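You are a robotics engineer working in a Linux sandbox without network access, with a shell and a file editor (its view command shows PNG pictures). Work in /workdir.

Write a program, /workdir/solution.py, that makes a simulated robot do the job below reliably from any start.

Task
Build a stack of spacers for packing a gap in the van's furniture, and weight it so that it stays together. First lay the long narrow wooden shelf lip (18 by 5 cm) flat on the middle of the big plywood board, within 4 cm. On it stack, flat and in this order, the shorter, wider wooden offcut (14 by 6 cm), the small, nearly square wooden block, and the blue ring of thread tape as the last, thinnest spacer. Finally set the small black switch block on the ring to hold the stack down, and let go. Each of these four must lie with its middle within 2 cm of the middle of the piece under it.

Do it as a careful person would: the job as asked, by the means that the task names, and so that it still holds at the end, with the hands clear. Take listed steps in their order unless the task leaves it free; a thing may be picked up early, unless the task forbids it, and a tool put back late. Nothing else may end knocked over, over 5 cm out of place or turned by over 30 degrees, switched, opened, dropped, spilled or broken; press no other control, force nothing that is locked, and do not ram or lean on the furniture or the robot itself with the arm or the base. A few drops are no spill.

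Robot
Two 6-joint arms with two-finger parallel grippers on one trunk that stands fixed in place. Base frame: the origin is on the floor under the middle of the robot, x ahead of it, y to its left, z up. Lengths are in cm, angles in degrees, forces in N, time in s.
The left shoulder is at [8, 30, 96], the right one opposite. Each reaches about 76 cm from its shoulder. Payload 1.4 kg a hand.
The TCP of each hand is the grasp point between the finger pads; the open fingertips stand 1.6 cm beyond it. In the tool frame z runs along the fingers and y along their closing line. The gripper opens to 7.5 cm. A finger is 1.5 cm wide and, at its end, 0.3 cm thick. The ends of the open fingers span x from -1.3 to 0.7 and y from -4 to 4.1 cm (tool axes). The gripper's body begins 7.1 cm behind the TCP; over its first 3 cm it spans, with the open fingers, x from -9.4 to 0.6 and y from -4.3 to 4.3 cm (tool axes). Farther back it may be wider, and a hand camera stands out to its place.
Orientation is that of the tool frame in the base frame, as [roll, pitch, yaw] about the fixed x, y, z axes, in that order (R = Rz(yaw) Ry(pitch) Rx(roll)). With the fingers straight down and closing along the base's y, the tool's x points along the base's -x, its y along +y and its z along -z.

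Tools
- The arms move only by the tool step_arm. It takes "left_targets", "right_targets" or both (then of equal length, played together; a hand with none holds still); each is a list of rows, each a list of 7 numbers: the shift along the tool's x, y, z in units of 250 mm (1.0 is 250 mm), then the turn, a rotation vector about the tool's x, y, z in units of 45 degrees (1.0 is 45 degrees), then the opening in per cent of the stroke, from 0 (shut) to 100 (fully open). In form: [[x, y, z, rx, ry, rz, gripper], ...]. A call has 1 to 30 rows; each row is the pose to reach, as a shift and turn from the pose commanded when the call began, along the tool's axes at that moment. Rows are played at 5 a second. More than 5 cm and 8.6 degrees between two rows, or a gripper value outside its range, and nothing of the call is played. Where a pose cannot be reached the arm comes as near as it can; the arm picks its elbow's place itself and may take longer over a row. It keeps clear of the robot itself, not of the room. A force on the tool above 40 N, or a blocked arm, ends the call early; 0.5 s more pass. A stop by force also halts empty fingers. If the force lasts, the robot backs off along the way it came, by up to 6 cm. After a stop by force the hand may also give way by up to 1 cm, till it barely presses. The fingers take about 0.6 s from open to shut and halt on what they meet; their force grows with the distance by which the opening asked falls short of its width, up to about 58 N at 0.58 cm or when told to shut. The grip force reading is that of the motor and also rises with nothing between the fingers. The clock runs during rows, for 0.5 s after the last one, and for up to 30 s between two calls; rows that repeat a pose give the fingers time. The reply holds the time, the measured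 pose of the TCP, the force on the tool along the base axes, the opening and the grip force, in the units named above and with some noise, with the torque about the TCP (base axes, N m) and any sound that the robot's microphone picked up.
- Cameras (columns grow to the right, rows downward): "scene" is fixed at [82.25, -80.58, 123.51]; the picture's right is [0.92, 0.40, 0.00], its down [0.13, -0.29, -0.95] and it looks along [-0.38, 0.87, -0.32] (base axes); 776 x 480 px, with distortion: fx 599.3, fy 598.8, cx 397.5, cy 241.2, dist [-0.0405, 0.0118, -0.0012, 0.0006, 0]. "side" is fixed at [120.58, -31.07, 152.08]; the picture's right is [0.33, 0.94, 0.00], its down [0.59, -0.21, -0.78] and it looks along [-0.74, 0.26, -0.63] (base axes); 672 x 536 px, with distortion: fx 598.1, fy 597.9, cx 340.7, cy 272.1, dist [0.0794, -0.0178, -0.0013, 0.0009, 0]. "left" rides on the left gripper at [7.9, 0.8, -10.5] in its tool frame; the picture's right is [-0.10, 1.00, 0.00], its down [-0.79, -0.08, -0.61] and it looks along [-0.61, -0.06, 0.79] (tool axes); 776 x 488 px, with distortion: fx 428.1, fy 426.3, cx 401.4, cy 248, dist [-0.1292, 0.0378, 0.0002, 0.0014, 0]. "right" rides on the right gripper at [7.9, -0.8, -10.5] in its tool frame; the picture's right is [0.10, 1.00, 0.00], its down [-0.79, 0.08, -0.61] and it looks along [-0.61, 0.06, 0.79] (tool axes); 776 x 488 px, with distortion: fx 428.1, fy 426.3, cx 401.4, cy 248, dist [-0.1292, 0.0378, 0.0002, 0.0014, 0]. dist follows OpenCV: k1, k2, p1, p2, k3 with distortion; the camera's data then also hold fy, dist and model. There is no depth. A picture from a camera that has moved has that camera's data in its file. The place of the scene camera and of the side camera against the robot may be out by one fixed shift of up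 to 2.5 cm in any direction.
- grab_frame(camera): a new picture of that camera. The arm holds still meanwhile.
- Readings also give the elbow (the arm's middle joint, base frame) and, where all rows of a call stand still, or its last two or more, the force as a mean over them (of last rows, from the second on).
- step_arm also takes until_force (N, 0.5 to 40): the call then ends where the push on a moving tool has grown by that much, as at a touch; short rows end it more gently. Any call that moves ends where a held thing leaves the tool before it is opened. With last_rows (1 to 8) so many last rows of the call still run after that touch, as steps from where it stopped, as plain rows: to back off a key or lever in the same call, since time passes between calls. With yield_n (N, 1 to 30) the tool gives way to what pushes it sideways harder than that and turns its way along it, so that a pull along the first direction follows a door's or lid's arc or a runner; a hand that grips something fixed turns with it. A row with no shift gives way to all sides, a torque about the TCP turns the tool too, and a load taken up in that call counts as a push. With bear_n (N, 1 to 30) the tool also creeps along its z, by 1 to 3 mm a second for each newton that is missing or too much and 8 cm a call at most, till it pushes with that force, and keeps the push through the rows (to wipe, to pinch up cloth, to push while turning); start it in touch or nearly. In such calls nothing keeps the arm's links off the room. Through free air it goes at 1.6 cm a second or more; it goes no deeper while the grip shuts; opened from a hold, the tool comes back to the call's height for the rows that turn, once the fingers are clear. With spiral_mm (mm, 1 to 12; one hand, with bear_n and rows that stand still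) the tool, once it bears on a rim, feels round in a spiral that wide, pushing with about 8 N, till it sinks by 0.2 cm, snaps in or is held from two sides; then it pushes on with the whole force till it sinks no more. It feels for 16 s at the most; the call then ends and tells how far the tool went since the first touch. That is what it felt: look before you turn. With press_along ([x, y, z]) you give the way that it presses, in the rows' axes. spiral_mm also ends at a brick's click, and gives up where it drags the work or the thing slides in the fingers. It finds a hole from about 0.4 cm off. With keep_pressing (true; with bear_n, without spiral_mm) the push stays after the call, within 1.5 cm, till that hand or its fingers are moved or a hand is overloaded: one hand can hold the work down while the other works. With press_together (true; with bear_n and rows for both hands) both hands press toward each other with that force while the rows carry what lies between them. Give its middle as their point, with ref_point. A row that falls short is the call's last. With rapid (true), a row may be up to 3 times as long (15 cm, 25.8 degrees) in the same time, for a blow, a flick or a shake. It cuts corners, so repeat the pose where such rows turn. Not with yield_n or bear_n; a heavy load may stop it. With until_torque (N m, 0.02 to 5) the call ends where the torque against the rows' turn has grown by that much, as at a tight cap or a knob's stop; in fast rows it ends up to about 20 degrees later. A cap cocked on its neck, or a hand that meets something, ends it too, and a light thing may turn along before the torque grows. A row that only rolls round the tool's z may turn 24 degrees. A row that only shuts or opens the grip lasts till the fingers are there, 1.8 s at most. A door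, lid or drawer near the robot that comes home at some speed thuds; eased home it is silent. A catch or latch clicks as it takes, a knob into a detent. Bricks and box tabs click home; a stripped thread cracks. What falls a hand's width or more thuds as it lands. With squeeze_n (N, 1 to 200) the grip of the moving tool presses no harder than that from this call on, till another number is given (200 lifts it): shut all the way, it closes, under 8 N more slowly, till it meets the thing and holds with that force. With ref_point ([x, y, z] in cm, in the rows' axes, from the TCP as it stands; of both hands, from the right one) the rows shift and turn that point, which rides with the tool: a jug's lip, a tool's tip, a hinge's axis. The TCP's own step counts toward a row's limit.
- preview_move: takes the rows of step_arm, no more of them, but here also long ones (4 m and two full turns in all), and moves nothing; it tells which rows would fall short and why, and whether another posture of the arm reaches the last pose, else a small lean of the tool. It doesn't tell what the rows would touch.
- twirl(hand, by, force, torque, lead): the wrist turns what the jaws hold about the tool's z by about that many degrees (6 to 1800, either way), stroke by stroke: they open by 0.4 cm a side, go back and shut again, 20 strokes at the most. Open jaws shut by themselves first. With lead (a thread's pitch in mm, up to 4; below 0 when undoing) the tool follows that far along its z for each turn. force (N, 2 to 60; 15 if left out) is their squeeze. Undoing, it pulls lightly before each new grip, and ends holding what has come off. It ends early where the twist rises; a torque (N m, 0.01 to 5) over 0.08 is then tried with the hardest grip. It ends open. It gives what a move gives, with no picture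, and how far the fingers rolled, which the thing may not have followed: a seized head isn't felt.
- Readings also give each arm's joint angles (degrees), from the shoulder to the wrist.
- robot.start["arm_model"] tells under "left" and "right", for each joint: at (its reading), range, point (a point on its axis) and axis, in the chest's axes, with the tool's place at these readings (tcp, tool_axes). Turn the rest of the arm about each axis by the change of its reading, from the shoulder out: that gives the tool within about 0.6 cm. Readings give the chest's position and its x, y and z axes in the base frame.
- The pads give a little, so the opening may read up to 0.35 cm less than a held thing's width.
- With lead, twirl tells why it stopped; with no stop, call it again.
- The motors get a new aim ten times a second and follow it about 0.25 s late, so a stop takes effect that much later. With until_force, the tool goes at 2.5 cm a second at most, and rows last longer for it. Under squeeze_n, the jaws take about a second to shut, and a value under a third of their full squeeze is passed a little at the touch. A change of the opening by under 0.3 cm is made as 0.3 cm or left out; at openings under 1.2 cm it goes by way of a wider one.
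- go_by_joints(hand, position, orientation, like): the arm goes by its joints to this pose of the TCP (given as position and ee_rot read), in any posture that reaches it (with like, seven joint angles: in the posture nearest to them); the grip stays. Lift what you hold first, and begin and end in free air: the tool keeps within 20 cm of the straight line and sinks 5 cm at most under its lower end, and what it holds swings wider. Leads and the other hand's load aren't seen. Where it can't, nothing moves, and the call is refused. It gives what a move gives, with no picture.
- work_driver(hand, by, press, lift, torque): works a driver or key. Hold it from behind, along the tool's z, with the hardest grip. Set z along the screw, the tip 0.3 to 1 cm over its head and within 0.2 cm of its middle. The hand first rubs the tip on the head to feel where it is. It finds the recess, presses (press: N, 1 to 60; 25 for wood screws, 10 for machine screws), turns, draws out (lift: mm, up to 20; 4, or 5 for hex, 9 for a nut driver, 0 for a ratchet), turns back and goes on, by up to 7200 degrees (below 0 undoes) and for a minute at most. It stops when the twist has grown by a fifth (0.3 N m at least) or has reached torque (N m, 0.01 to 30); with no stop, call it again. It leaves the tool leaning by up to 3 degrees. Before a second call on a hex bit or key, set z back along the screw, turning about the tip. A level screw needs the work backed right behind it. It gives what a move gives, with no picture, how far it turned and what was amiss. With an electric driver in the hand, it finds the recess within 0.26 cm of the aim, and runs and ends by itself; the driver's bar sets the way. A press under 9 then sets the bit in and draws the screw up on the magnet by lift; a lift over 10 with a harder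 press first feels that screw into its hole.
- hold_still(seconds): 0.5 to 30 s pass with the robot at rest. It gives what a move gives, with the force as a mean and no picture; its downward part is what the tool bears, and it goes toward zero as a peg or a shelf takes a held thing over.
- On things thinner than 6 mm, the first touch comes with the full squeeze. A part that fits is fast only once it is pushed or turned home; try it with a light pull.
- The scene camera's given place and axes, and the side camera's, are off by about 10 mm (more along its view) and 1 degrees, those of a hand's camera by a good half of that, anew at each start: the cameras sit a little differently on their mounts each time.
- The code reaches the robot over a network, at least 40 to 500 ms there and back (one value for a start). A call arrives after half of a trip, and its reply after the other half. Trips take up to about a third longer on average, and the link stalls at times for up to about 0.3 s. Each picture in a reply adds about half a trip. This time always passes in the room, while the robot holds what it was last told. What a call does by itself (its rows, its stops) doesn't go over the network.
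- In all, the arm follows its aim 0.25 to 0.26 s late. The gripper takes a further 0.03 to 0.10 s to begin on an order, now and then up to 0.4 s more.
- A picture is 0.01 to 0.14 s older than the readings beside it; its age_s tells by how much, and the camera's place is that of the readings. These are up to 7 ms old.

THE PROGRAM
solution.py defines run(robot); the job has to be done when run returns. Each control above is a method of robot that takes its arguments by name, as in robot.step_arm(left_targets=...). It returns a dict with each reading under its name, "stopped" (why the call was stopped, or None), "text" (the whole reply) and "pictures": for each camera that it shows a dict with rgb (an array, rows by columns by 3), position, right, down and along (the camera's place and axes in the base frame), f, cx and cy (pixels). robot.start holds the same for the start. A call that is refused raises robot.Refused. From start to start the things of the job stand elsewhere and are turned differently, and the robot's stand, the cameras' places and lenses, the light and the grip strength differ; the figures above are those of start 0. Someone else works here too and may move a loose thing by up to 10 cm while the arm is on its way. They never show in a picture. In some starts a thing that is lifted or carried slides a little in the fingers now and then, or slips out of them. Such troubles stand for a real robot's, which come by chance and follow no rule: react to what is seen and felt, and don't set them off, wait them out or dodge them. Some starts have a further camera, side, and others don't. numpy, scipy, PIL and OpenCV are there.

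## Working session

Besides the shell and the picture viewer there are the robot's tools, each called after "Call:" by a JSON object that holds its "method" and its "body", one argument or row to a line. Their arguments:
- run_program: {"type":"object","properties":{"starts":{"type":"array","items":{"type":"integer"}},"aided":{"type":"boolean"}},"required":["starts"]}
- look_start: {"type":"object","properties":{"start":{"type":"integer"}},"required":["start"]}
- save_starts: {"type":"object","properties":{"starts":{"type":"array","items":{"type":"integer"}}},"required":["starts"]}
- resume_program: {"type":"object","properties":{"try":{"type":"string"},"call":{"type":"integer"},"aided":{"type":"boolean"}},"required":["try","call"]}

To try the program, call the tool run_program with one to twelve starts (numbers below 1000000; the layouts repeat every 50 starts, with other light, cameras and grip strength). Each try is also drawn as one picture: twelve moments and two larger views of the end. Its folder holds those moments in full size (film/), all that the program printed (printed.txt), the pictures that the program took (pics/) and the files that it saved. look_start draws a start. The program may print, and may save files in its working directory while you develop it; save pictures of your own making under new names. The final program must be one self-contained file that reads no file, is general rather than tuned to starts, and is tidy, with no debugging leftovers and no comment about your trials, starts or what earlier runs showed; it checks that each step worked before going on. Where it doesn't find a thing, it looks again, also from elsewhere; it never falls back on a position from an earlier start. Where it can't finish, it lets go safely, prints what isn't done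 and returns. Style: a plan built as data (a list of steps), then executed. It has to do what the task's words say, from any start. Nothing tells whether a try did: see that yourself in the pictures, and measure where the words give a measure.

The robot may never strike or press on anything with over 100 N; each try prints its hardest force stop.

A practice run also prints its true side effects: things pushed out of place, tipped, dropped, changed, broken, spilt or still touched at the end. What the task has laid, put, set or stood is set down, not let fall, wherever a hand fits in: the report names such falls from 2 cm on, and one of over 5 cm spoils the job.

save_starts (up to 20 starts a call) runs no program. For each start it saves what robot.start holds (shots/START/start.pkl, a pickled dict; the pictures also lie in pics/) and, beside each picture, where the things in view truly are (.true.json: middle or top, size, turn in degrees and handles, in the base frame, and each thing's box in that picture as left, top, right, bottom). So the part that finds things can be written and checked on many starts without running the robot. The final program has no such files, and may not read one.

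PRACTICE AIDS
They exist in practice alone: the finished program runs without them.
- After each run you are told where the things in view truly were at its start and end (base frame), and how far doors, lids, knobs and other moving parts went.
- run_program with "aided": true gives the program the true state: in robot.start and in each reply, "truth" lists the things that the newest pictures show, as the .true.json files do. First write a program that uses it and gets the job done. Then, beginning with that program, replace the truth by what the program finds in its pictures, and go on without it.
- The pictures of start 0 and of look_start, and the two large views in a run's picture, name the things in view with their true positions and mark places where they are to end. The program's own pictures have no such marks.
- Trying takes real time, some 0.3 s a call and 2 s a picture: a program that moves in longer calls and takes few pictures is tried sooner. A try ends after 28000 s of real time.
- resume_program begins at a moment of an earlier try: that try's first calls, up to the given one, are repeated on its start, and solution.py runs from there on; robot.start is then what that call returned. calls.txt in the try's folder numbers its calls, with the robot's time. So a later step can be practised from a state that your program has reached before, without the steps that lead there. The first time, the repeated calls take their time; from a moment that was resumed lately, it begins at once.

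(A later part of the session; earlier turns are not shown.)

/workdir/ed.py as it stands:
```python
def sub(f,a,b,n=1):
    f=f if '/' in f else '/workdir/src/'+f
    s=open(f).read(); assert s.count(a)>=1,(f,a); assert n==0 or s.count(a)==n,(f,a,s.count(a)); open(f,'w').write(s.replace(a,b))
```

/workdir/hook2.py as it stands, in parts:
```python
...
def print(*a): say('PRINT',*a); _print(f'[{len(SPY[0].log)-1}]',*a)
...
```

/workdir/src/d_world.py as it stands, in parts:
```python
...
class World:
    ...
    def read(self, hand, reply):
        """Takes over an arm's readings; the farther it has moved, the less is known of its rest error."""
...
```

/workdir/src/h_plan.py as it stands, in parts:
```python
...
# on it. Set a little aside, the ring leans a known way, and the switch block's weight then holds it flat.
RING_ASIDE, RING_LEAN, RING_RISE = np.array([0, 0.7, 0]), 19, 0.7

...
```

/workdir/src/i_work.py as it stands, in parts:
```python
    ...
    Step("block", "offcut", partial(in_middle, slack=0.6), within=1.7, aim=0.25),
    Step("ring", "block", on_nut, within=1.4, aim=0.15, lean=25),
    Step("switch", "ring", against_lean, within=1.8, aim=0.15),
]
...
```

View /workdir/v/a.png

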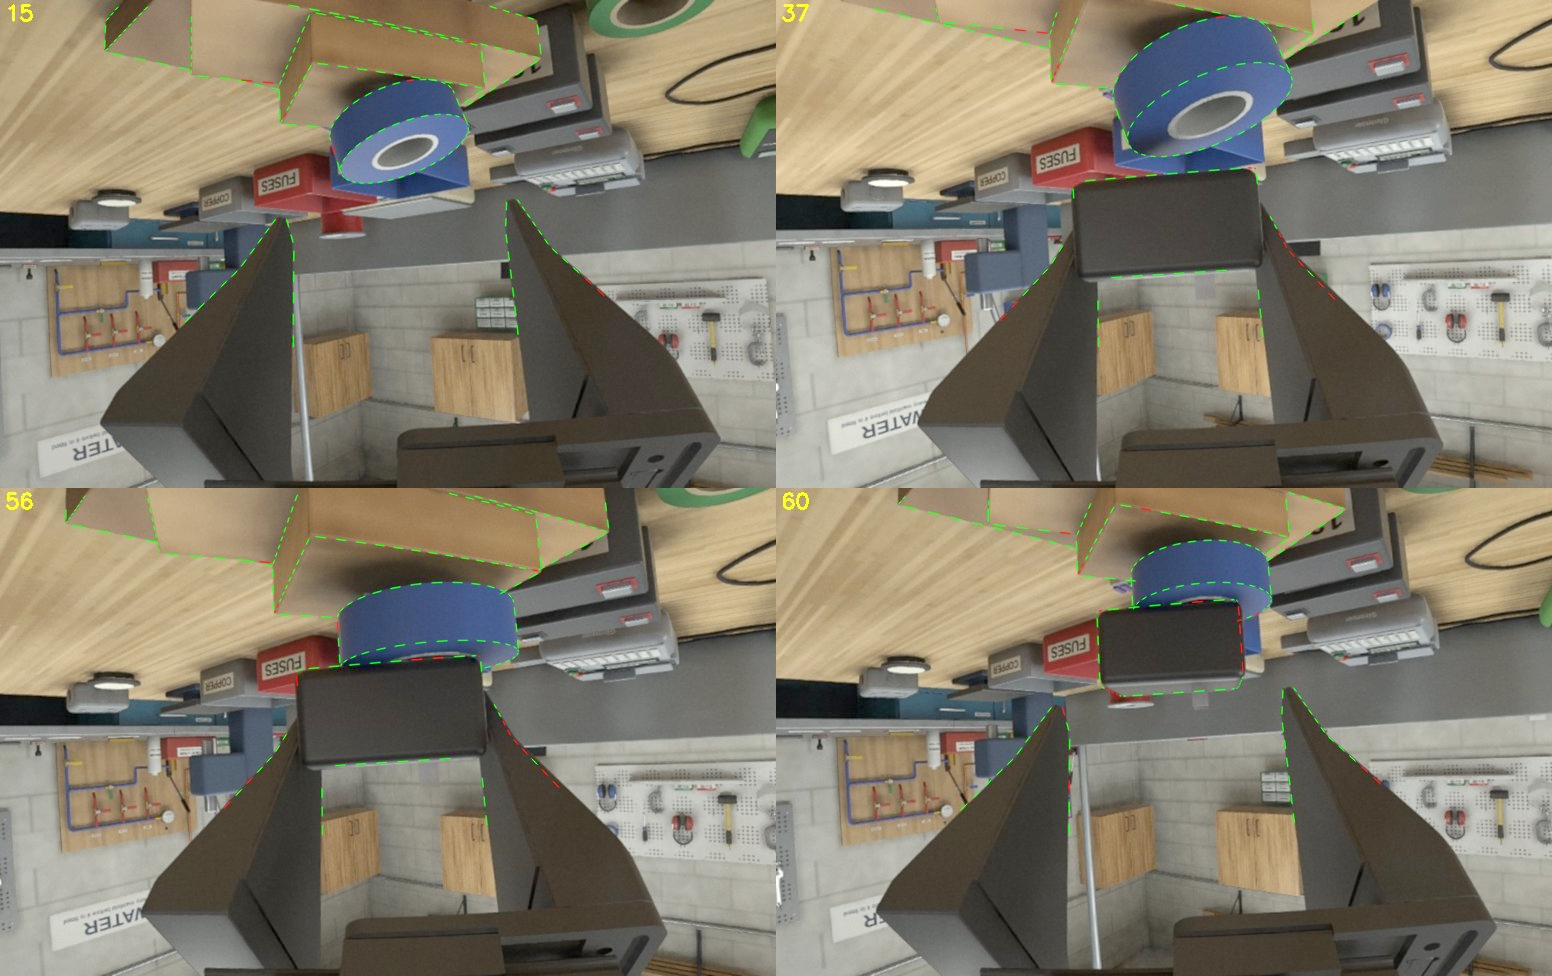

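```bash
cd /workdir; python3 - <<'E'
from ed import sub
sub('h_plan.py','np.array([0, 0.7, 0]), 19, 0.7','np.array([0, 0.6, 0]), 18, 0.7')
sub('i_work.py','within=1.8, aim=0.15','within=1.8, aim=0.25')
sub('i_work.py','within=1.4, aim=0.15','within=1.4, aim=0.17')
E
./mk.sh; df -h /workdir | tail -1; du -sh runs
cat > sm.py <<'E'
import sys,re,glob
for d in sorted(sum((glob.glob(f'runs/{a}*') for a in sys.argv[1:]),[])):
    try: N=open(d+'/notes.txt').read().split('\n')
    except Exception: print(d,'no notes'); continue
    print('==',d,[l for l in N if l.strip()][-1].split(' END')[0])
    seq=[]
    for l in N:
        p=l.split()
        if ' GRIP ' in l: seq.append(f"{p[0]}:{p[3][:3]}-{p[4][0]}{re.search(r'tilt (\d+)',l)[1]}")
        elif 'RELEASE' in l: seq.append(f'{p[0]}:rel')
        elif 'PRINT' in l or 'STOPPED' in l or 'Error' in l: seq.append('['+p[0]+' '+' '.join(p[3:])[:90].replace('Trouble: ','')+']')
    print('  ',' '.join(seq))
    R=[l for l in N if 'ring est' in l]
    for l in R[:1]+R[-1:]: print('  ',re.sub(r'\s+',' ',l))
E
```

```text
/dev/vda        252G  3.3G   78G   5% /
1.6G	runs
```

Call:
{"method": "run_program", "body": {
  "starts": [1,3,4,5,6,7,8,9],
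  "aided": true
}}

```text
start 1: the program ran to its end; ended at 455 s after 297 calls; force stops 0; side effects: none; picture: runs/020_start1/film.png
truly, at the start (base frame, cm): shelf lip middle [57.5, 25.7, 90.9], turned 38.0 degrees; plywood offcut middle [60.7, -1.8, 90.9], turned 42.0 degrees; bamboo offcut middle [54.2, -30.3, 90.9], turned 180.0 degrees; mounting block middle [48.0, -12.0, 90.9], turned 90.0 degrees; thread tape middle [48.0, 0.0, 90.8], turned 90.0 degrees; switch block middle [48.0, 12.0, 91.5], turned 90.0 degrees; first pronged nut middle [48.0, -12.0, 92.5], slid to 0.0 (shut 0.0, open 0.8); relays drawer middle [63.5, -9.3, 74.8], slid to 0.0 (shut 0.0, open 36.8); strip fuse middle [72.0, 37.0, 90.6], turned -93.0 degrees; main bench second door middle [46.9, 39.2, 48.4], turned to 0.0 degrees (shut 0.0, open 105.0); pliers drawer middle [63.8, -57.8, 76.5], slid to 0.0 (shut 0.0, open 36.8)
truly, at the end (base frame, cm): shelf lip middle [59.6, -1.6, 92.7], turned -55.0 degrees; plywood offcut middle [60.7, -1.8, 90.9], turned 42.0 degrees; bamboo offcut middle [59.5, -1.7, 94.6], turned -140.0 degrees; mounting block middle [59.8, -1.5, 96.5], turned 28.0 degrees; thread tape middle [60.0, -0.5, 99.2], turned 80.0 degrees; switch block middle [59.8, -2.1, 101.5], turned 58.0 degrees; strip fuse middle [72.0, 37.0, 90.6], turned -93.0 degrees; strip fuse middle [76.0, 37.0, 90.6], turned -93.0 degrees; first pronged nut middle [59.8, -1.5, 98.1], slid to 0.0 (shut 0.0, open 0.8); test probe middle [76.5, 24.5, 90.5], turned 180.0 degrees; pliers drawer middle [63.8, -57.8, 76.5], slid to 0.0 (shut 0.0, open 36.8); wire connector middle [72.0, -12.0, 90.8], turned -60.0 degrees
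truly, parts that move: first pronged nut slides from 0 (shut) to 8 (open) mm: 0 at the start, 0 to 0 on the way, 0 at the end; relays drawer slides from 0 (shut) to 368 (open) mm: 0 at the start, 0 to 0 on the way, 0 at the end; main bench second door turns from 0 (shut) to 105 (open) degrees: 0 at the start, 0 to 0 on the way, 0 at the end; pliers drawer slides from 0 (shut) to 368 (open) mm: 0 at the start, 0 to 0 on the way, 0 at the end
[19] Trouble: the shelf lip is no longer where it was
[180] Trouble: the left arm can't reach there

start 3: the program ran to its end; ended at 350 s after 222 calls; force stops 0; side effects: none; picture: runs/020_start3/film.png
truly, at the start (base frame, cm): shelf lip middle [52.8, 26.1, 90.9], turned 45.0 degrees; plywood offcut middle [60.7, -1.8, 90.9], turned 42.0 degrees; bamboo offcut middle [53.8, -33.3, 90.9], turned 180.0 degrees; mounting block middle [48.0, -12.0, 90.9], turned 90.0 degrees; thread tape middle [48.0, 0.0, 90.8], turned 90.0 degrees; switch block middle [48.0, 12.0, 91.5], turned 90.0 degrees; first pronged nut middle [48.0, -12.0, 92.5], slid to 0.0 (shut 0.0, open 0.8); relays drawer middle [63.5, -9.3, 74.8], slid to 0.0 (shut 0.0, open 36.8); strip fuse middle [72.0, 37.0, 90.6], turned -93.0 degrees; main bench second door middle [46.9, 39.2, 48.4], turned to 0.0 degrees (shut 0.0, open 105.0); wire connector middle [72.0, -12.0, 90.8], turned -60.0 degrees
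truly, at the end (base frame, cm): shelf lip middle [59.6, -1.8, 92.7], turned -66.0 degrees; plywood offcut middle [60.7, -1.8, 90.9], turned 42.0 degrees; bamboo offcut middle [59.6, -1.8, 94.6], turned -140.0 degrees; mounting block middle [59.7, -1.6, 96.5], turned 40.0 degrees; thread tape middle [59.8, -0.8, 99.2], turned 97.0 degrees; switch block middle [59.9, -1.9, 101.5], turned 28.0 degrees; strip fuse middle [72.0, 37.0, 90.6], turned -93.0 degrees; strip fuse middle [76.0, 37.0, 90.6], turned -93.0 degrees; first pronged nut middle [59.7, -1.6, 98.1], slid to 0.0 (shut 0.0, open 0.8); test probe middle [76.5, 24.5, 90.5], turned 180.0 degrees; wire connector middle [72.0, -12.0, 90.8], turned -60.0 degrees
truly, parts that move: first pronged nut slides from 0 (shut) to 8 (open) mm: 0 at the start, 0 to 0 on the way, 0 at the end; relays drawer slides from 0 (shut) to 368 (open) mm: 0 at the start, 0 to 0 on the way, 0 at the end; main bench second door turns from 0 (shut) to 105 (open) degrees: 0 at the start, 0 to 0 on the way, 0 at the end; pliers drawer slides from 0 (shut) to 368 (open) mm: 0 at the start, 0 to 0 on the way, 0 at the end
[29] Trouble: the left arm has no free way

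start 4: the program ran to its end; ended at 560 s after 376 calls; force stops 0; side effects: none; picture: runs/020_start4/film.png
truly, at the start (base frame, cm): shelf lip middle [58.7, 33.4, 90.9], turned -10.0 degrees; plywood offcut middle [60.7, -1.8, 90.9], turned 42.0 degrees; bamboo offcut middle [54.7, -34.7, 90.9], turned 180.0 degrees; mounting block middle [48.0, -12.0, 90.9], turned 90.0 degrees; thread tape middle [48.0, 0.0, 90.8], turned 90.0 degrees; switch block middle [48.0, 12.0, 91.5], turned 90.0 degrees; first pronged nut middle [48.0, -12.0, 92.5], slid to 0.0 (shut 0.0, open 0.8); relays drawer middle [63.5, -9.3, 74.8], slid to 0.0 (shut 0.0, open 36.8); strip fuse middle [72.0, 37.0, 90.6], turned -93.0 degrees; main bench second door middle [46.9, 39.2, 48.4], turned to 0.0 degrees (shut 0.0, open 105.0); pliers drawer middle [63.8, -57.8, 76.5], slid to 0.0 (shut 0.0, open 36.8)
truly, at the end (base frame, cm): shelf lip middle [60.0, -1.7, 92.7], turned -67.0 degrees; plywood offcut middle [60.8, -1.8, 90.9], turned 42.0 degrees; bamboo offcut middle [60.0, -1.6, 94.6], turned -141.0 degrees; mounting block middle [60.1, -1.6, 96.5], turned 28.0 degrees; thread tape middle [60.6, -0.6, 99.2], turned 77.0 degrees; switch block middle [59.9, -2.0, 101.5], turned 27.0 degrees; strip fuse middle [72.0, 37.0, 90.6], turned -93.0 degrees; strip fuse middle [76.0, 37.0, 90.6], turned -93.0 degrees; first pronged nut middle [60.1, -1.6, 98.1], slid to 0.0 (shut 0.0, open 0.8); test probe middle [76.5, 24.5, 90.5], turned 180.0 degrees; wire connector middle [72.0, -12.0, 90.8], turned -60.0 degrees; cable lug middle [80.0, 34.9, 90.7], turned -75.0 degrees
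truly, parts that move: first pronged nut slides from 0 (shut) to 8 (open) mm: 0 at the start, 0 to 0 on the way, 0 at the end; relays drawer slides from 0 (shut) to 368 (open) mm: 0 at the start, 0 to 0 on the way, 0 at the end; main bench second door turns from 0 (shut) to 105 (open) degrees: 0 at the start, 0 to 0 on the way, 0 at the end; pliers drawer slides from 0 (shut) to 368 (open) mm: 0 at the start, 0 to 0 on the way, 0 at the end
[118] Trouble: the right arm was stopped: stopped in row 2 (right hand): the held thing left the tool; the commanded pose is now the measured one
[119] Trouble: the small block has slipped out of the fingers
[145] Trouble: the right arm was stopped: stopped in row 6 (right hand): the held thing left the tool; the commanded pose is now the measured one
[146] Trouble: the small block has slipped out of the fingers
[279] Trouble: the left arm can't reach there

start 5: the program ran to its end; ended at 551 s after 349 calls; force stops 0; side effects: none; picture: runs/020_start5/film.png
truly, at the start (base frame, cm): shelf lip middle [52.0, 31.8, 90.9], turned -10.0 degrees; plywood offcut middle [60.7, -1.8, 90.9], turned 42.0 degrees; bamboo offcut middle [56.7, -32.0, 90.9], turned 180.0 degrees; mounting block middle [48.0, -12.0, 90.9], turned 90.0 degrees; thread tape middle [48.0, 0.0, 90.8], turned 90.0 degrees; switch block middle [48.0, 12.0, 91.5], turned 90.0 degrees; first pronged nut middle [48.0, -12.0, 92.5], slid to 0.0 (shut 0.0, open 0.8); relays drawer middle [63.5, -9.3, 74.8], slid to 0.0 (shut 0.0, open 36.8); strip fuse middle [72.0, 37.0, 90.6], turned -93.0 degrees; main bench second door middle [46.9, 39.2, 48.4], turned to 0.0 degrees (shut 0.0, open 105.0); pliers drawer middle [63.8, -57.8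, 76.5], slid to 0.0 (shut 0.0, open 36.8)
truly, at the end (base frame, cm): shelf lip middle [60.1, -1.6, 92.7], turned -66.0 degrees; plywood offcut middle [60.8, -1.8, 90.9], turned 42.0 degrees; bamboo offcut middle [59.9, -1.6, 94.6], turned -140.0 degrees; mounting block middle [60.0, -1.7, 96.5], turned 28.0 degrees; thread tape middle [60.3, -0.9, 99.2], turned 59.0 degrees; switch block middle [60.1, -2.3, 101.5], turned 118.0 degrees; strip fuse middle [72.0, 37.0, 90.6], turned -93.0 degrees; strip fuse middle [76.0, 37.0, 90.6], turned -93.0 degrees; first pronged nut middle [60.0, -1.7, 98.1], slid to 0.0 (shut 0.0, open 0.8); wire connector middle [72.0, -12.0, 90.8], turned -60.0 degrees; test probe middle [76.5, 24.5, 90.5], turned 180.0 degrees; pliers drawer middle [63.8, -57.8, 76.5], slid to 0.0 (shut 0.0, open 36.8); wire connector middle [75.0, -16.0, 90.8], turned -100.0 degrees
truly, parts that move: first pronged nut slides from 0 (shut) to 8 (open) mm: 0 at the start, 0 to 0 on the way, 0 at the end; relays drawer slides from 0 (shut) to 368 (open) mm: 0 at the start, 0 to 0 on the way, 0 at the end; main bench second door turns from 0 (shut) to 105 (open) degrees: 0 at the start, 0 to 0 on the way, 0 at the end; pliers drawer slides from 0 (shut) to 368 (open) mm: 0 at the start, 0 to 0 on the way, 0 at the end

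start 6: the program ran to its end; ended at 842 s after 520 calls; force stops 0; side effects: ptfe tape tipped; rocker box is still touched; picture: runs/020_start6/film.png
truly, at the start (base frame, cm): shelf lip middle [65.2, 40.3, 90.9], turned 69.0 degrees; plywood offcut middle [65.7, 3.2, 90.9], turned 42.0 degrees; bamboo offcut middle [61.5, -27.9, 90.9], turned 180.0 degrees; mounting block middle [53.0, -7.0, 90.9], turned 90.0 degrees; thread tape middle [53.0, 5.0, 90.8], turned 90.0 degrees; switch block middle [53.0, 17.0, 91.5], turned 90.0 degrees; first pronged nut middle [53.0, -7.0, 92.5], slid to 0.0 (shut 0.0, open 0.8); pliers drawer middle [68.8, -52.8, 76.5], slid to 0.0 (shut 0.0, open 36.8); relays drawer middle [68.5, -4.3, 74.8], slid to 0.0 (shut 0.0, open 36.8); wire connector middle [77.0, -7.0, 90.8], turned -60.0 degrees; wire connector middle [80.0, -11.0, 90.8], turned -100.0 degrees
truly, at the end (base frame, cm): shelf lip middle [64.5, 3.2, 92.7], turned -48.0 degrees; plywood offcut middle [65.7, 3.2, 90.9], turned 42.0 degrees; bamboo offcut middle [63.8, 3.4, 94.6], turned -138.0 degrees; mounting block middle [63.5, 3.4, 96.5], turned 65.0 degrees; thread tape middle [67.9, 13.9, 92.6], turned -117.0 degrees; switch block middle [62.4, 3.2, 101.1], turned 64.0 degrees; first pronged nut middle [63.5, 3.4, 98.1], slid to 0.0 (shut 0.0, open 0.8); test battery middle [79.0, 5.0, 92.7], turned -93.0 degrees; wire connector middle [77.0, -7.0, 90.8], turned -60.0 degrees; insulating tape middle [77.7, 13.5, 90.9], turned -82.0 degrees; wire connector middle [80.0, -11.0, 90.8], turned -100.0 degrees; test battery middle [86.5, 5.0, 92.7], turned -91.0 degrees; relays drawer middle [68.5, -4.3, 74.8], slid to 0.0 (shut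 0.0, open 36.8); test probe middle [81.5, 22.5, 90.5], turned -180.0 degrees; cable lug middle [88.6, -11.6, 91.1], turned -86.0 degrees; test probe middle [81.5, 29.5, 90.5], turned 180.0 degrees
truly, parts that move: first pronged nut slides from 0 (shut) to 8 (open) mm: 0 at the start, 0 to 0 on the way, 0 at the end; pliers drawer slides from 0 (shut) to 368 (open) mm: 0 at the start, 0 to 0 on the way, 0 at the end; relays drawer slides from 0 (shut) to 368 (open) mm: 0 at the start, 0 to 0 on the way, 0 at the end
[367] Trouble: the fingers don't get round the switch block
, in glide
    self.follow([self.reach(between(start, goal, (i + 1) / count)) for i in range(count)], pace)
    ~~~~~~~~~~~^^^^^^^^^^^^^^^^^^^^^^^^^^^^^^^^^^^^^^^^^^^^^^^^^^^^^^^^^^^^^^^^^^^^^^^^^^^^^^^^^
  File "solution.py", line 934, in follow
    self._play(aims + aims[-1:])
    ~~~~~~~~~~^^^^^^^^^^^^^^^^^^
  File "solution.py", line 912, in _play
    reply = self.robot.step_arm(**{self.hand + "_targets": rows}, **options)
  File "solution.py", line 1707, in f
    if len(s.log)>CAP: raise RuntimeError('call cap')
                       ^^^^^^^^^^^^^^^^^^^^^^^^^^^^^^
RuntimeError: call cap

start 7: the program ran to its end; ended at 351 s after 239 calls; force stops 0; side effects: none; picture: runs/020_start7/film.png
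truly, at the start (base frame, cm): shelf lip middle [64.3, 31.8, 90.9], turned 76.0 degrees; plywood offcut middle [65.7, -1.8, 90.9], turned 42.0 degrees; bamboo offcut middle [62.7, -28.6, 90.9], turned 180.0 degrees; mounting block middle [53.0, -12.0, 90.9], turned 90.0 degrees; thread tape middle [53.0, 0.0, 90.8], turned 90.0 degrees; switch block middle [53.0, 12.0, 91.5], turned 90.0 degrees; first pronged nut middle [53.0, -12.0, 92.5], slid to 0.0 (shut 0.0, open 0.8); strip fuse middle [77.0, 37.0, 90.6], turned -93.0 degrees; relays drawer middle [68.5, -9.3, 74.8], slid to 0.0 (shut 0.0, open 36.8); wire connector middle [77.0, -12.0, 90.8], turned -60.0 degrees; pliers drawer middle [68.8, -57.8, 76.5], slid to 0.0 (shut 0.0, open 36.8); strip fuse middle [81.0, 37.0, 90.6], turned -93.0 degrees; insulating tape middle [77.0, 9.0, 90.9], turned -90.0 degrees; wire connector middle [80.0, -16.0, 90.8], turned -100.0 degrees; main bench second door middle [51.9, 39.2, 48.4], turned to 0.0 degrees (shut 0.0, open 105.0); test probe middle [81.5, 24.5, 90.5], turned 180.0 degrees
truly, at the end (base frame, cm): shelf lip middle [64.1, -1.4, 92.7], turned -40.0 degrees; plywood offcut middle [65.7, -1.8, 90.9], turned 42.0 degrees; bamboo offcut middle [63.6, -1.4, 94.6], turned -142.0 degrees; mounting block middle [63.2, -1.2, 96.5], turned 117.0 degrees; thread tape middle [63.7, -0.1, 99.2], turned 69.0 degrees; switch block middle [63.4, -1.5, 101.5], turned 117.0 degrees; strip fuse middle [77.0, 37.0, 90.6], turned -93.0 degrees; first pronged nut middle [63.2, -1.2, 98.1], slid to 0.0 (shut 0.0, open 0.8)
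truly, parts that move: first pronged nut slides from 0 (shut) to 8 (open) mm: 0 at the start, 0 to 0 on the way, 0 at the end; relays drawer slides from 0 (shut) to 368 (open) mm: 0 at the start, 0 to 0 on the way, 0 at the end; pliers drawer slides from 0 (shut) to 368 (open) mm: 0 at the start, 0 to 0 on the way, 0 at the end; main bench second door turns from 0 (shut) to 105 (open) degrees: 0 at the start, 0 to 0 on the way, 0 at the end

start 8: the program ran to its end; ended at 346 s after 206 calls; force stops 0; side effects: none; picture: runs/020_start8/film.png
truly, at the start (base frame, cm): shelf lip middle [53.4, 23.4, 90.9], turned 47.0 degrees; plywood offcut middle [65.7, -6.8, 90.9], turned 42.0 degrees; bamboo offcut middle [54.9, -31.5, 90.9], turned 180.0 degrees; mounting block middle [53.0, -17.0, 90.9], turned 90.0 degrees; thread tape middle [53.0, -5.0, 90.8], turned 90.0 degrees; switch block middle [53.0, 7.0, 91.5], turned 90.0 degrees; first pronged nut middle [53.0, -17.0, 92.5], slid to 0.0 (shut 0.0, open 0.8); relays drawer middle [68.5, -14.3, 74.8], slid to 0.0 (shut 0.0, open 36.8); strip fuse middle [77.0, 32.0, 90.6], turned -93.0 degrees; wire connector middle [77.0, -17.0, 90.8], turned -60.0 degrees; wire connector middle [80.0, -21.0, 90.8], turned -100.0 degrees; strip fuse middle [81.0, 32.0, 90.6], turned -93.0 degrees; main bench second door middle [51.9, 34.2, 48.4], turned to 0.0 degrees (shut 0.0, open 105.0); test probe middle [81.5, 19.5, 90.5], turned 180.0 degrees
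truly, at the end (base frame, cm): shelf lip middle [64.6, -6.5, 92.7], turned 35.0 degrees; plywood offcut middle [65.8, -6.8, 90.9], turned 42.0 degrees; bamboo offcut middle [64.1, -6.6, 94.6], turned -146.0 degrees; mounting block middle [63.9, -6.3, 96.5], turned 111.0 degrees; thread tape middle [64.4, -5.4, 99.2], turned 80.0 degrees; switch block middle [63.9, -6.6, 101.5], turned 112.0 degrees; first pronged nut middle [63.9, -6.3, 98.1], slid to 0.0 (shut 0.0, open 0.8); strip fuse middle [77.0, 32.0, 90.6], turned -93.0 degrees
truly, parts that move: first pronged nut slides from 0 (shut) to 8 (open) mm: 0 at the start, 0 to 0 on the way, 0 at the end; relays drawer slides from 0 (shut) to 368 (open) mm: 0 at the start, 0 to 0 on the way, 0 at the end; main bench second door turns from 0 (shut) to 105 (open) degrees: 0 at the start, 0 to 0 on the way, 0 at the end; pliers drawer slides from 0 (shut) to 368 (open) mm: 0 at the start, 0 to 0 on the way, 0 at the end; boxes drawer slides from 0 (shut) to 368 (open) mm: 0 at the start, 0 to 0 on the way, 0 at the end

start 9: the program ran to its end; ended at 355 s after 213 calls; force stops 0; side effects: none; picture: runs/020_start9/film.png
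truly, at the start (base frame, cm): shelf lip middle [53.6, 31.7, 90.9], turned 167.0 degrees; plywood offcut middle [60.7, -1.8, 90.9], turned 42.0 degrees; bamboo offcut middle [51.8, -30.9, 90.9], turned 180.0 degrees; mounting block middle [48.0, -12.0, 90.9], turned 90.0 degrees; thread tape middle [48.0, 0.0, 90.8], turned 90.0 degrees; switch block middle [48.0, 12.0, 91.5], turned 90.0 degrees; first pronged nut middle [48.0, -12.0, 92.5], slid to 0.0 (shut 0.0, open 0.8); relays drawer middle [63.5, -9.3, 74.8], slid to 0.0 (shut 0.0, open 36.8); strip fuse middle [72.0, 37.0, 90.6], turned -93.0 degrees; main bench second door middle [46.9, 39.2, 48.4], turned to 0.0 degrees (shut 0.0, open 105.0)
truly, at the end (base frame, cm): shelf lip middle [59.4, -2.3, 92.7], turned 113.0 degrees; plywood offcut middle [60.7, -1.8, 90.9], turned 42.0 degrees; bamboo offcut middle [59.2, -2.4, 94.6], turned -153.0 degrees; mounting block middle [59.3, -2.3, 96.5], turned 28.0 degrees; thread tape middle [59.5, -1.5, 99.2], turned 90.0 degrees; switch block middle [59.4, -2.9, 101.5], turned 59.0 degrees; strip fuse middle [72.0, 37.0, 90.6], turned -93.0 degrees; first pronged nut middle [59.3, -2.3, 98.1], slid to 0.0 (shut 0.0, open 0.8); strip fuse middle [76.0, 37.0, 90.6], turned -93.0 degrees; wire connector middle [72.0, -12.0, 90.8], turned -60.0 degrees; pliers drawer middle [63.8, -57.8, 76.5], slid to 0.0 (shut 0.0, open 36.8); test probe middle [76.5, 24.5, 90.5], turned 180.0 degrees
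truly, parts that move: first pronged nut slides from 0 (shut) to 8 (open) mm: 0 at the start, 0 to 0 on the way, 0 at the end; relays drawer slides from 0 (shut) to 368 (open) mm: 0 at the start, 0 to 0 on the way, 0 at the end; main bench second door turns from 0 (shut) to 105 (open) degrees: 0 at the start, 0 to 0 on the way, 0 at the end; pliers drawer slides from 0 (shut) to 368 (open) mm: 0 at the start, 0 to 0 on the way, 0 at the end
[129] Trouble: the tape ring is no longer where it was
```

```bash
cd /workdir; python3 sm.py 020_; sed -n '/^\(1[7-9][0-9]\|[2-5][0-9][0-9]\) /p' runs/020_start6/notes.txt | grep -v felt | cut -c1-150 | head -150
```

```text
== runs/020_start1 297 455s
   14:lip-l43 [19 the shelf lip is no longer where it was] 23:lip-l34 53:rel 57:off-r46 83:rel 87:blo-r46 117:rel 121:rin-r52 148:rel 152:swi-l55 [180 the left arm can't reach there] 251:rel 255:swi-l55 291:rel
   152 265s ring est [0.02 0.9 ] 18 true [0.1 0.9] 18
   295 448s ring est [0.1 1.09] 0 true [0.2 1. ] 0 switch est [ 0.18 -0.62] true [ 0. -0.6] 1
== runs/020_start3 222 350s
   14:lip-l46 [29 the left arm has no free way] 50:rel 54:off-r46 82:rel 86:blo-r46 117:rel 121:rin-l52 155:rel 159:swi-l55 182:rel 186:swi-r56 215:rel
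   159 253s ring est [0.05 0.89] 18 true [0.2 0.9] 18
   219 342s ring est [0. 0.75] 2 true [0.1 0.8] 0 switch est [ 0.26 -0.35] true [ 0.2 -0.3] 0
== runs/020_start4 376 560s
   15:lip-l46 63:rel 70:off-r46 101:rel 105:blo-r46 [118 stopped in row 2 (right hand): the held thing left the tool; the commanded pose is now the] [118 the right arm was stopped: stopped in row 2 (right hand): the held thing left the] [119 the small block has slipped out of the fingers] 132:blo-r46 [145 stopped in row 6 (right hand): the held thing left the tool; the commanded pose is now the] [145 the right arm was stopped: stopped in row 6 (right hand): the held thing left the] [146 the small block has slipped out of the fingers] 159:blo-r39 208:rel 212:rin-r52 246:rel 250:swi-l55 [279 the left arm can't reach there] 330:rel 334:swi-r52 369:rel
   250 399s ring est [0.47 0.89] 17 true [0.5 0.9] 18
   373 552s ring est [0.49 0.97] 2 true [0.5 1. ] 0 switch est [ 0.02 -0.28] true [-0.2 -0.4] 1
== runs/020_start5 349 551s
   14:lip-l52 47:rel 51:off-r46 78:rel 82:blo-r46 112:rel 116:rin-r52 140:rel 144:swi-r52 176:rel 180:swi-r48 212:rel 216:swi-r50 250:rel 254:rin-l53 282:rel 286:swi-r65 342:rel
   144 240s ring est [0.17 0.73] 17 true [0.3 0.9] 18
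   346 543s ring est [0.2 0.63] 0 true [0.3 0.8] 0 switch est [ 0.01 -0.67] true [ 0.1 -0.6] 1
== runs/020_start6 520 842s
   97:lip-l39 126:rel 130:off-r49 155:rel 159:blo-l52 192:rel 196:rin-l55 226:rel 230:swi-l58 317:rel 321:swi-l58 [367 the fingers don't get round the switch block] 368:swi-l58 [if RuntimeError('call cap')] [RuntimeError: ]
   230 497s ring est [0.33 0.66] 19 true [0.4 0.6] 19
   435 733s ring est [0.52 0.94] 15 true [0.8 0.9] 16 switch est [-1.1 -0.17] true [-1.1 -0.2] 1
== runs/020_start7 239 351s
   32:lip-l43 77:rel 81:off-r46 108:rel 112:blo-r55 144:rel 148:rin-r58 178:rel 182:swi-r58 233:rel
   182 271s ring est [0.3 0.85] 17 true [0.4 0.9] 17
   237 345s ring est [0.45 1.12] 1 true [0.5 1.1] 0 switch est [ 0.18 -0.23] true [ 0.2 -0.3] 1
== runs/020_start8 206 346s
   14:lip-r52 43:rel 47:off-r49 88:rel 92:blo-r52 133:rel 137:rin-r55 165:rel 169:swi-r58 199:rel
   169 278s ring est [0.32 0.94] 17 true [0.5 1. ] 17
   203 338s ring est [0.38 0.88] 2 true [0.5 0.9] 0 switch est [-0.06 -0.39] true [ 0. -0.3] 1
== runs/020_start9 213 355s
   14:lip-l49 56:rel 60:off-r46 91:rel 95:blo-r46 122:rel 126:rin-r52 [129 the tape ring is no longer where it was] 142:rin-r52 169:rel 173:swi-l55 206:rel
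   173 292s ring est [0.16 0.86] 17 true [0.3 0.9] 18
   210 347s ring est [0.21 0.84] 0 true [0.2 0.8] 0 switch est [ 0.05 -0.58] true [ 0.1 -0.6] 1
170 414s look l  boa0.84/24 off0.74/8 rin0.88/19 blo0.88/39 lip0.89/23 | blo=34/39 N35/39 
172 418s gripped block 6.94 of 6.98
175 422s look l  boa0.95/26 off0.96/16 rin1.00/25 blo0.96/38 lip0.90/18 | blo=36/38 
179 428s look l  boa0.96/31 off0.83/59 blo0.92/38 lip1.00/12 | blo=35/38 S35/38 off=49/59 N52/59 
179 428s   seen block [-0.66  0.03  1.32] lean 1.5  true [62.7  3.3] 96.7 tilt 2
182 432s look l  boa0.97/20 off0.91/71 blo0.91/38 lip1.00/6 | blo=35/38 S35/38 off=65/71 N68/71 
182 432s   seen block [0.06 0.02 2.21] lean 0.1  true [63.4  3.4] 97.7 tilt 0
185 435s look l  boa0.94/29 off0.93/60 blo0.94/38 lip0.97/13 | blo=36/38 off=56/60 N55/61 
185 435s   seen block [0.03 0.04 0.98] lean 0.2  true [63.3  3.4] 96.5 tilt 0
187 438s look l  boa0.94/34 off0.90/57 blo0.91/38 lip0.98/20 | blo=35/38 S35/38 off=51/57 N54/57 
187 438s   seen block [ 0.32 -0.13  0.09] lean 0.3  true [63.6  3.2] 95.6 tilt 1
190 441s look l  boa0.90/32 off0.89/58 blo0.96/38 lip0.98/17 | blo=36/38 off=52/58 N55/59 
190 441s   seen block [0.12 0.03 0.45] lean 0.1  true [63.4  3.4] 96.0 tilt 0
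192 443s look l  boa0.89/33 off0.87/52 blo0.95/38 lip0.96/23 | blo=31/32 off=45/52 N46/53 
192 443s   seen block [0.22 0.02 0.06] lean 0.1  true [63.5  3.4] 95.6 tilt 0
192 443s RELEASE block left
196 449s look l  boa1.00/15 off0.90/42 blo0.90/43 | blo=39/43 N38/43 off=37/42 N39/41 
196 449s GRIP ring left at [52.97  4.99 90.  ] yaw -0 hd -28 tilt 55 short 0.7 edge 47.1
199 456s look l  boa0.90/36 off0.95/21 rin1.00/21 swi0.95/19 blo0.87/13 lip1.00/19 | rin=21/21 swi=4/18 N18/19 
202 460s look l  boa0.99/30 off0.93/27 rin1.00/25 swi0.78/16 blo0.86/12 lip0.93/20 | rin=25/25 
205 462s look l  boa0.98/29 off0.94/22 rin1.00/25 swi0.71/15 blo0.88/12 lip0.96/18 | rin=25/25 
208 466s look l  boa0.97/24 off0.91/19 rin1.00/28 swi0.62/11 blo0.95/11 lip0.94/24 | rin=28/28 
210 471s gripped ring 5.26 of 5.38
213 474s look l  boa0.97/38 off1.00/11 rin1.00/21 swi0.96/12 blo0.88/9 lip0.99/20 | rin=21/21 
217 481s look l  boa1.00/7 off0.96/21 rin0.98/21 blo0.90/44 | rin=21/21 blo=40/44 N40/44 boa=3/7 N7/7 
217 481s   seen ring [-0.1  -0.24  1.8 ] lean 0.6  true [63.5  3.7] 100.2 tilt 0
220 484s look l  boa0.96/7 off0.95/34 rin0.95/21 blo0.88/52 | rin=20/21 blo=46/52 N47/52 
220 484s   seen ring [0.16 0.12 0.85] lean 0.4  true [63.8  4. ] 99.2 tilt 1
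222 486s look l  boa1.00/8 off0.96/35 rin0.97/21 blo0.89/52 | rin=20/21 blo=46/52 N46/52 
222 486s   seen ring [-0.03 -0.01  0.81] lean 0.2  true [63.6  3.9] 99.2 tilt 1
224 488s look l  boa0.88/9 off0.94/36 rin0.79/15 blo0.90/52 | rin=12/15 S9/14 blo=47/52 N48/52 
224 488s   seen ring [ 0.12 -0.09  0.62] lean 0.3  true [63.7  3.9] 99.1 tilt 1
226 491s look l  boa1.00/11 off0.95/44 rin1.00/21 blo0.91/45 | rin=21/21 blo=41/45 N40/45 
226 491s   seen ring [ 0.16 -0.12 -0.02] lean 0.8  true [63.8  3.8] 98.4 tilt 0
226 491s RELEASE ring left
230 497s look l  boa1.00/11 off0.99/31 rin0.91/23 blo0.90/32 | rin=21/23 blo=29/32 N29/32 
230 497s     ring est [0.33 0.66] 19 true [0.4 0.6] 19
230 497s GRIP switch left at [53.31 17.01 89.97] yaw 92 hd 2 tilt 58 short 0.8 edge 47.1
233 502s look l  boa0.95/37 off0.96/19 swi0.81/19 blo0.94/13 lip0.99/18 | swi=15/19 N15/19 
233 502s     ring est [0.34 0.65] 19 true [0.4 0.6] 19
236 506s look l  boa1.00/33 off0.82/17 swi0.74/22 blo0.94/4 lip0.95/15 | swi=17/22 N18/22 
236 506s     ring est [0.34 0.65] 19 true [0.4 0.6] 19
238 508s look l  boa0.91/26 off0.94/17 swi0.85/27 lip0.96/11 | swi=19/27 N23/27 
238 508s     ring est [0.34 0.65] 19 true [0.4 0.6] 19
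240 513s gripped switch 5.42 of 5.46
243 517s look l  boa0.95/45 off0.97/21 rin0.87/9 swi0.91/17 blo0.93/22 lip0.98/17 | swi=14/18 S16/17 
243 517s     ring est [0.35 0.64] 19 true [0.4 0.6] 19
247 522s look l  boa0.95/35 off1.00/13 swi0.89/17 blo0.98/4 lip0.98/7 | swi=15/17 S16/17 
247 522s     ring est [0.35 0.64] 19 true [0.4 0.6] 19
247 522s   seen switch [-0.2  -0.03  2.11] lean 0.3  true [53.8 15.9] 91.7 tilt 6
250 525s look l  boa0.97/30 off0.98/15 swi0.90/17 lip0.94/6 | swi=16/17 
250 525s     ring est [0.35 0.64] 19 true [0.4 0.6] 19
250 525s   seen switch [-0.16  0.03  0.68] lean 0.5  true [53.8 15.9] 90.3 tilt 6
252 527s look l  boa0.99/31 off0.79/19 swi0.99/17 lip0.95/6 | swi=17/17 
252 527s     ring est [0.35 0.64] 19 true [0.4 0.6] 19
252 527s   seen switch [ 0.08 -0.05  0.43] lean 0.6  true [54.1 15.9] 90.0 tilt 6
254 530s look l  boa1.00/31 off0.81/19 swi0.99/17 lip0.95/6 | swi=17/17 
254 530s     ring est [0.35 0.64] 19 true [0.4 0.6] 19
254 530s   seen switch [ 0.28 -0.09  0.43] lean 0.3  true [54.2 15.8] 90.0 tilt 6
256 532s look l  boa1.00/31 off0.75/19 swi0.99/17 lip0.92/6 | swi=17/17 
256 532s     ring est [0.35 0.64] 19 true [0.4 0.6] 19
256 532s   seen switch [ 0.44 -0.14  0.43] lean 0.3  true [54.4 15.8] 90.0 tilt 6
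258 533s look l  boa0.97/31 off0.81/16 swi0.99/17 lip0.79/6 | swi=17/17 
258 533s     ring est [0.35 0.64] 19 true [0.4 0.6] 19
258 533s   seen switch [ 0.14 -0.06  0.45] lean 0.4  true [54.1 15.9] 90.0 tilt 5
260 536s look l  boa0.97/31 off0.78/18 swi0.99/17 lip0.81/6 | swi=17/17 
260 536s     ring est [0.35 0.64] 19 true [0.4 0.6] 19
260 536s   seen switch [ 0.12 -0.13  0.41] lean 0.4  true [54.1 15.9] 90.0 tilt 5
262 538s look l  boa0.99/31 off0.78/16 swi0.99/18 lip0.93/6 | swi=18/18 
262 538s     ring est [0.35 0.64] 19 true [0.4 0.6] 19
262 538s   seen switch [ 0.29 -0.1   0.41] lean 0.7  true [54.2 15.8] 90.0 tilt 5
264 540s look l  boa0.98/31 off0.78/17 swi0.98/18 lip0.91/6 | swi=18/18 
264 540s     ring est [0.35 0.64] 19 true [0.4 0.6] 19
264 540s   seen switch [ 0.5  -0.17  0.38] lean 1.2  true [54.4 15.8] 90.0 tilt 4
266 542s look l  boa0.98/31 off0.81/17 swi0.99/17 lip0.80/6 | swi=17/17 
266 542s     ring est [0.35 0.64] 19 true [0.4 0.6] 19
266 542s   seen switch [ 0.33 -0.08  0.44] lean 0.5  true [54.2 15.9] 90.0 tilt 5
269 545s look l  boa0.99/29 off0.92/18 swi0.98/17 lip0.82/6 | swi=17/17 
269 545s     ring est [0.35 0.64] 19 true [0.4 0.6] 19
269 545s   seen switch [0.   0.04 0.48] lean 0.2  true [53.9 16. ] 90.0 tilt 6
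275 552s look l  boa0.99/31 off0.86/19 swi0.99/17 lip0.95/6 | swi=17/17 
275 552s     ring est [0.35 0.64] 19 true [0.4 0.6] 19
275 552s   seen switch [ 0.22 -0.03  0.43] lean 0.1  true [54.1 15.9] 90.0 tilt 6
278 556s look l  boa1.00/30 off0.87/18 swi0.98/17 lip0.96/6 | swi=17/17 
278 556s     ring est [0.35 0.64] 19 true [0.4 0.6] 19
278 556s   seen switch [0.04 0.01 0.43] lean 0.1  true [54.  15.9] 90.0 tilt 6
281 559s look l  boa0.95/31 off0.79/17 swi0.98/17 lip0.76/6 | swi=17/17 
281 559s     ring est [0.35 0.64] 19 true [0.4 0.6] 19
281 559s   seen switch [ 0.38 -0.07  0.39] lean 0.7  true [54.3 15.9] 90.0 tilt 5
283 561s look l  boa0.98/31 off0.78/17 swi0.98/17 lip0.78/6 | swi=17/17 
283 561s     ring est [0.35 0.64] 19 true [0.4 0.6] 19
283 561s   seen switch [ 0.54 -0.13  0.38] lean 1.1  true [54.5 15.8] 90.0 tilt 4
285 563s look l  boa1.00/29 off0.84/15 swi0.98/17 lip0.85/6 | swi=17/17 
285 563s     ring est [0.35 0.64] 19 true [0.4 0.6] 19
285 563s   seen switch [-0.1   0.07  0.48] lean 0.4  true [53.8 16. ] 90.1 tilt 5
289 568s look l  boa0.98/31 off0.79/17 swi0.98/17 lip0.93/7 | swi=17/17 
289 568s     ring est [0.35 0.64] 19 true [0.4 0.6] 19
289 568s   seen switch [ 0.41 -0.04  0.38] lean 1.1  true [54.3 15.9] 90.0 tilt 4
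291 570s look l  boa0.98/29 off0.88/18 swi0.98/17 lip0.79/6 | swi=17/17 
291 570s     ring est [0.35 0.64] 19 true [0.4 0.6] 19
291 570s   seen switch [-0.01  0.03  0.45] lean 0.2  true [53.9 16. ] 90.0 tilt 5
293 572s look l  boa0.97/31 off0.81/19 swi0.99/17 lip0.81/6 | swi=17/17 
293 572s     ring est [0.35 0.64] 19 true [0.4 0.6] 19
293 572s   seen switch [ 0.35 -0.13  0.41] lean 0.5  true [54.2 15.9] 90.0 tilt 5
295 574s look l  boa0.99/31 off0.77/17 swi0.99/17 lip0.82/7 | swi=17/17 
295 574s     ring est [0.35 0.64] 19 true [0.4 0.6] 19
295 574s   seen switch [ 0.59 -0.19  0.4 ] lean 0.9  true [54.6 15.8] 90.0 tilt 5
297 576s look l  boa0.97/31 off0.89/18 swi0.99/17 lip0.81/6 | swi=17/17 
297 576s     ring est [0.35 0.64] 19 true [0.4 0.6] 19
297 576s   seen switch [ 0.11 -0.12  0.45] lean 0.3  true [54.  15.8] 90.0 tilt 5
299 578s look l  boa0.99/31 off0.80/16 swi0.99/17 lip0.91/6 | swi=17/17 
299 578s     ring est [0.36 0.64] 19 true [0.4 0.6] 19
299 578s   seen switch [ 0.34 -0.18  0.41] lean 0.9  true [54.3 15.8] 90.0 tilt 5
301 580s look l  boa1.00/31 off0.78/16 swi0.99/17 lip0.76/6 | swi=17/17 
301 580s     ring est [0.36 0.64] 19 true [0.4 0.6] 19
301 580s   seen switch [ 0.47 -0.21  0.4 ] lean 1.1  true [54.4 15.7] 90.0 tilt 4
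303 582s look l  boa0.98/30 off0.96/17 swi0.97/17 lip0.91/6 | swi=16/17 
303 582s     ring est [0.36 0.64] 19 true [0.4 0.6] 19
303 582s   seen switch [ 0.12 -0.05  0.64] lean 0.3  true [54.  15.9] 90.2 tilt 5
305 584s look l  boa1.00/31 off0.80/18 swi0.98/17 lip0.76/7 | swi=16/17 
305 584s     ring est [0.36 0.64] 19 true [0.4 0.6] 19
305 584s   seen switch [ 0.51 -0.12  0.4 ] lean 0.6  true [54.4 15.8] 90.0 tilt 5
307 586s look l  boa0.99/30 off0.90/18 swi0.98/17 lip0.96/6 | swi=17/17 
307 586s     ring est [0.36 0.64] 19 true [0.4 0.6] 19
307 586s   seen switch [-0.18 -0.02  0.45] lean 0.1  true [53.7 15.9] 90.0 tilt 6
309 588s look l  boa0.96/31 off0.81/18 swi0.98/17 lip0.78/6 | swi=17/17 
309 588s     ring est [0.36 0.64] 19 true [0.4 0.6] 19
309 588s   seen switch [ 0.16 -0.03  0.4 ] lean 0.6  true [54.1 15.8] 90.0 tilt 5
311 590s look l  boa1.00/31 off0.79/17 swi0.98/17 lip0.80/6 | swi=17/17 
311 590s     ring est [0.36 0.64] 19 true [0.4 0.6] 19
311 590s   seen switch [ 0.42 -0.16  0.39] lean 1.0  true [54.4 15.8] 90.0 tilt 5
313 592s look l  boa1.00/29 off0.92/19 swi0.98/17 lip0.94/6 | swi=17/17 
313 592s     ring est [0.36 0.64] 19 true [0.4 0.6] 19
313 592s   seen switch [ 0.12 -0.02  0.45] lean 0.3  true [54.1 15.9] 90.0 tilt 5
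315 594s look l  boa0.97/31 off0.86/19 swi0.98/17 lip0.79/6 | swi=16/17 
315 594s     ring est [0.36 0.64] 19 true [0.4 0.6] 19
315 594s   seen switch [ 0.35 -0.11  0.42] lean 0.4  true [54.3 15.8] 90.0 tilt 5
317 596s look l  boa1.00/31 off0.81/17 swi0.99/17 lip0.81/7 | swi=17/17 
317 596s     ring est [0.36 0.64] 19 true [0.4 0.6] 19
317 596s   seen switch [ 0.63 -0.19  0.41] lean 0.8  true [54.6 15.8] 90.0 tilt 5
317 596s RELEASE switch left
321 602s look l  boa0.97/34 off1.00/17 rin0.93/3 swi0.91/22 blo0.96/5 lip1.00/13 | swi=20/22 
321 602s     ring est [0.35 0.64] 19 true [0.4 0.6] 19
321 602s GRIP switch left at [54.59 15.8  90.  ] yaw 74 hd -16 tilt 58 short 0.8 edge 47.1
324 605s look l  boa0.98/30 off0.97/20 rin0.97/5 swi0.96/17 blo1.00/3 lip0.99/9 | swi=17/17 
324 605s     ring est [0.35 0.64] 19 true [0.4 0.6] 19
327 609s look l  boa0.96/35 off0.97/14 rin0.91/4 swi0.98/22 blo0.98/4 lip0.96/10 | swi=21/22 
327 609s     ring est [0.35 0.64] 19 true [0.4 0.6] 19
330 612s look l  boa0.93/33 off0.80/14 rin0.53/4 swi0.97/22 blo0.88/4 lip0.79/7 | swi=20/22 N22/22 
330 612s     ring est [0.35 0.64] 19 true [0.4 0.6] 19
```

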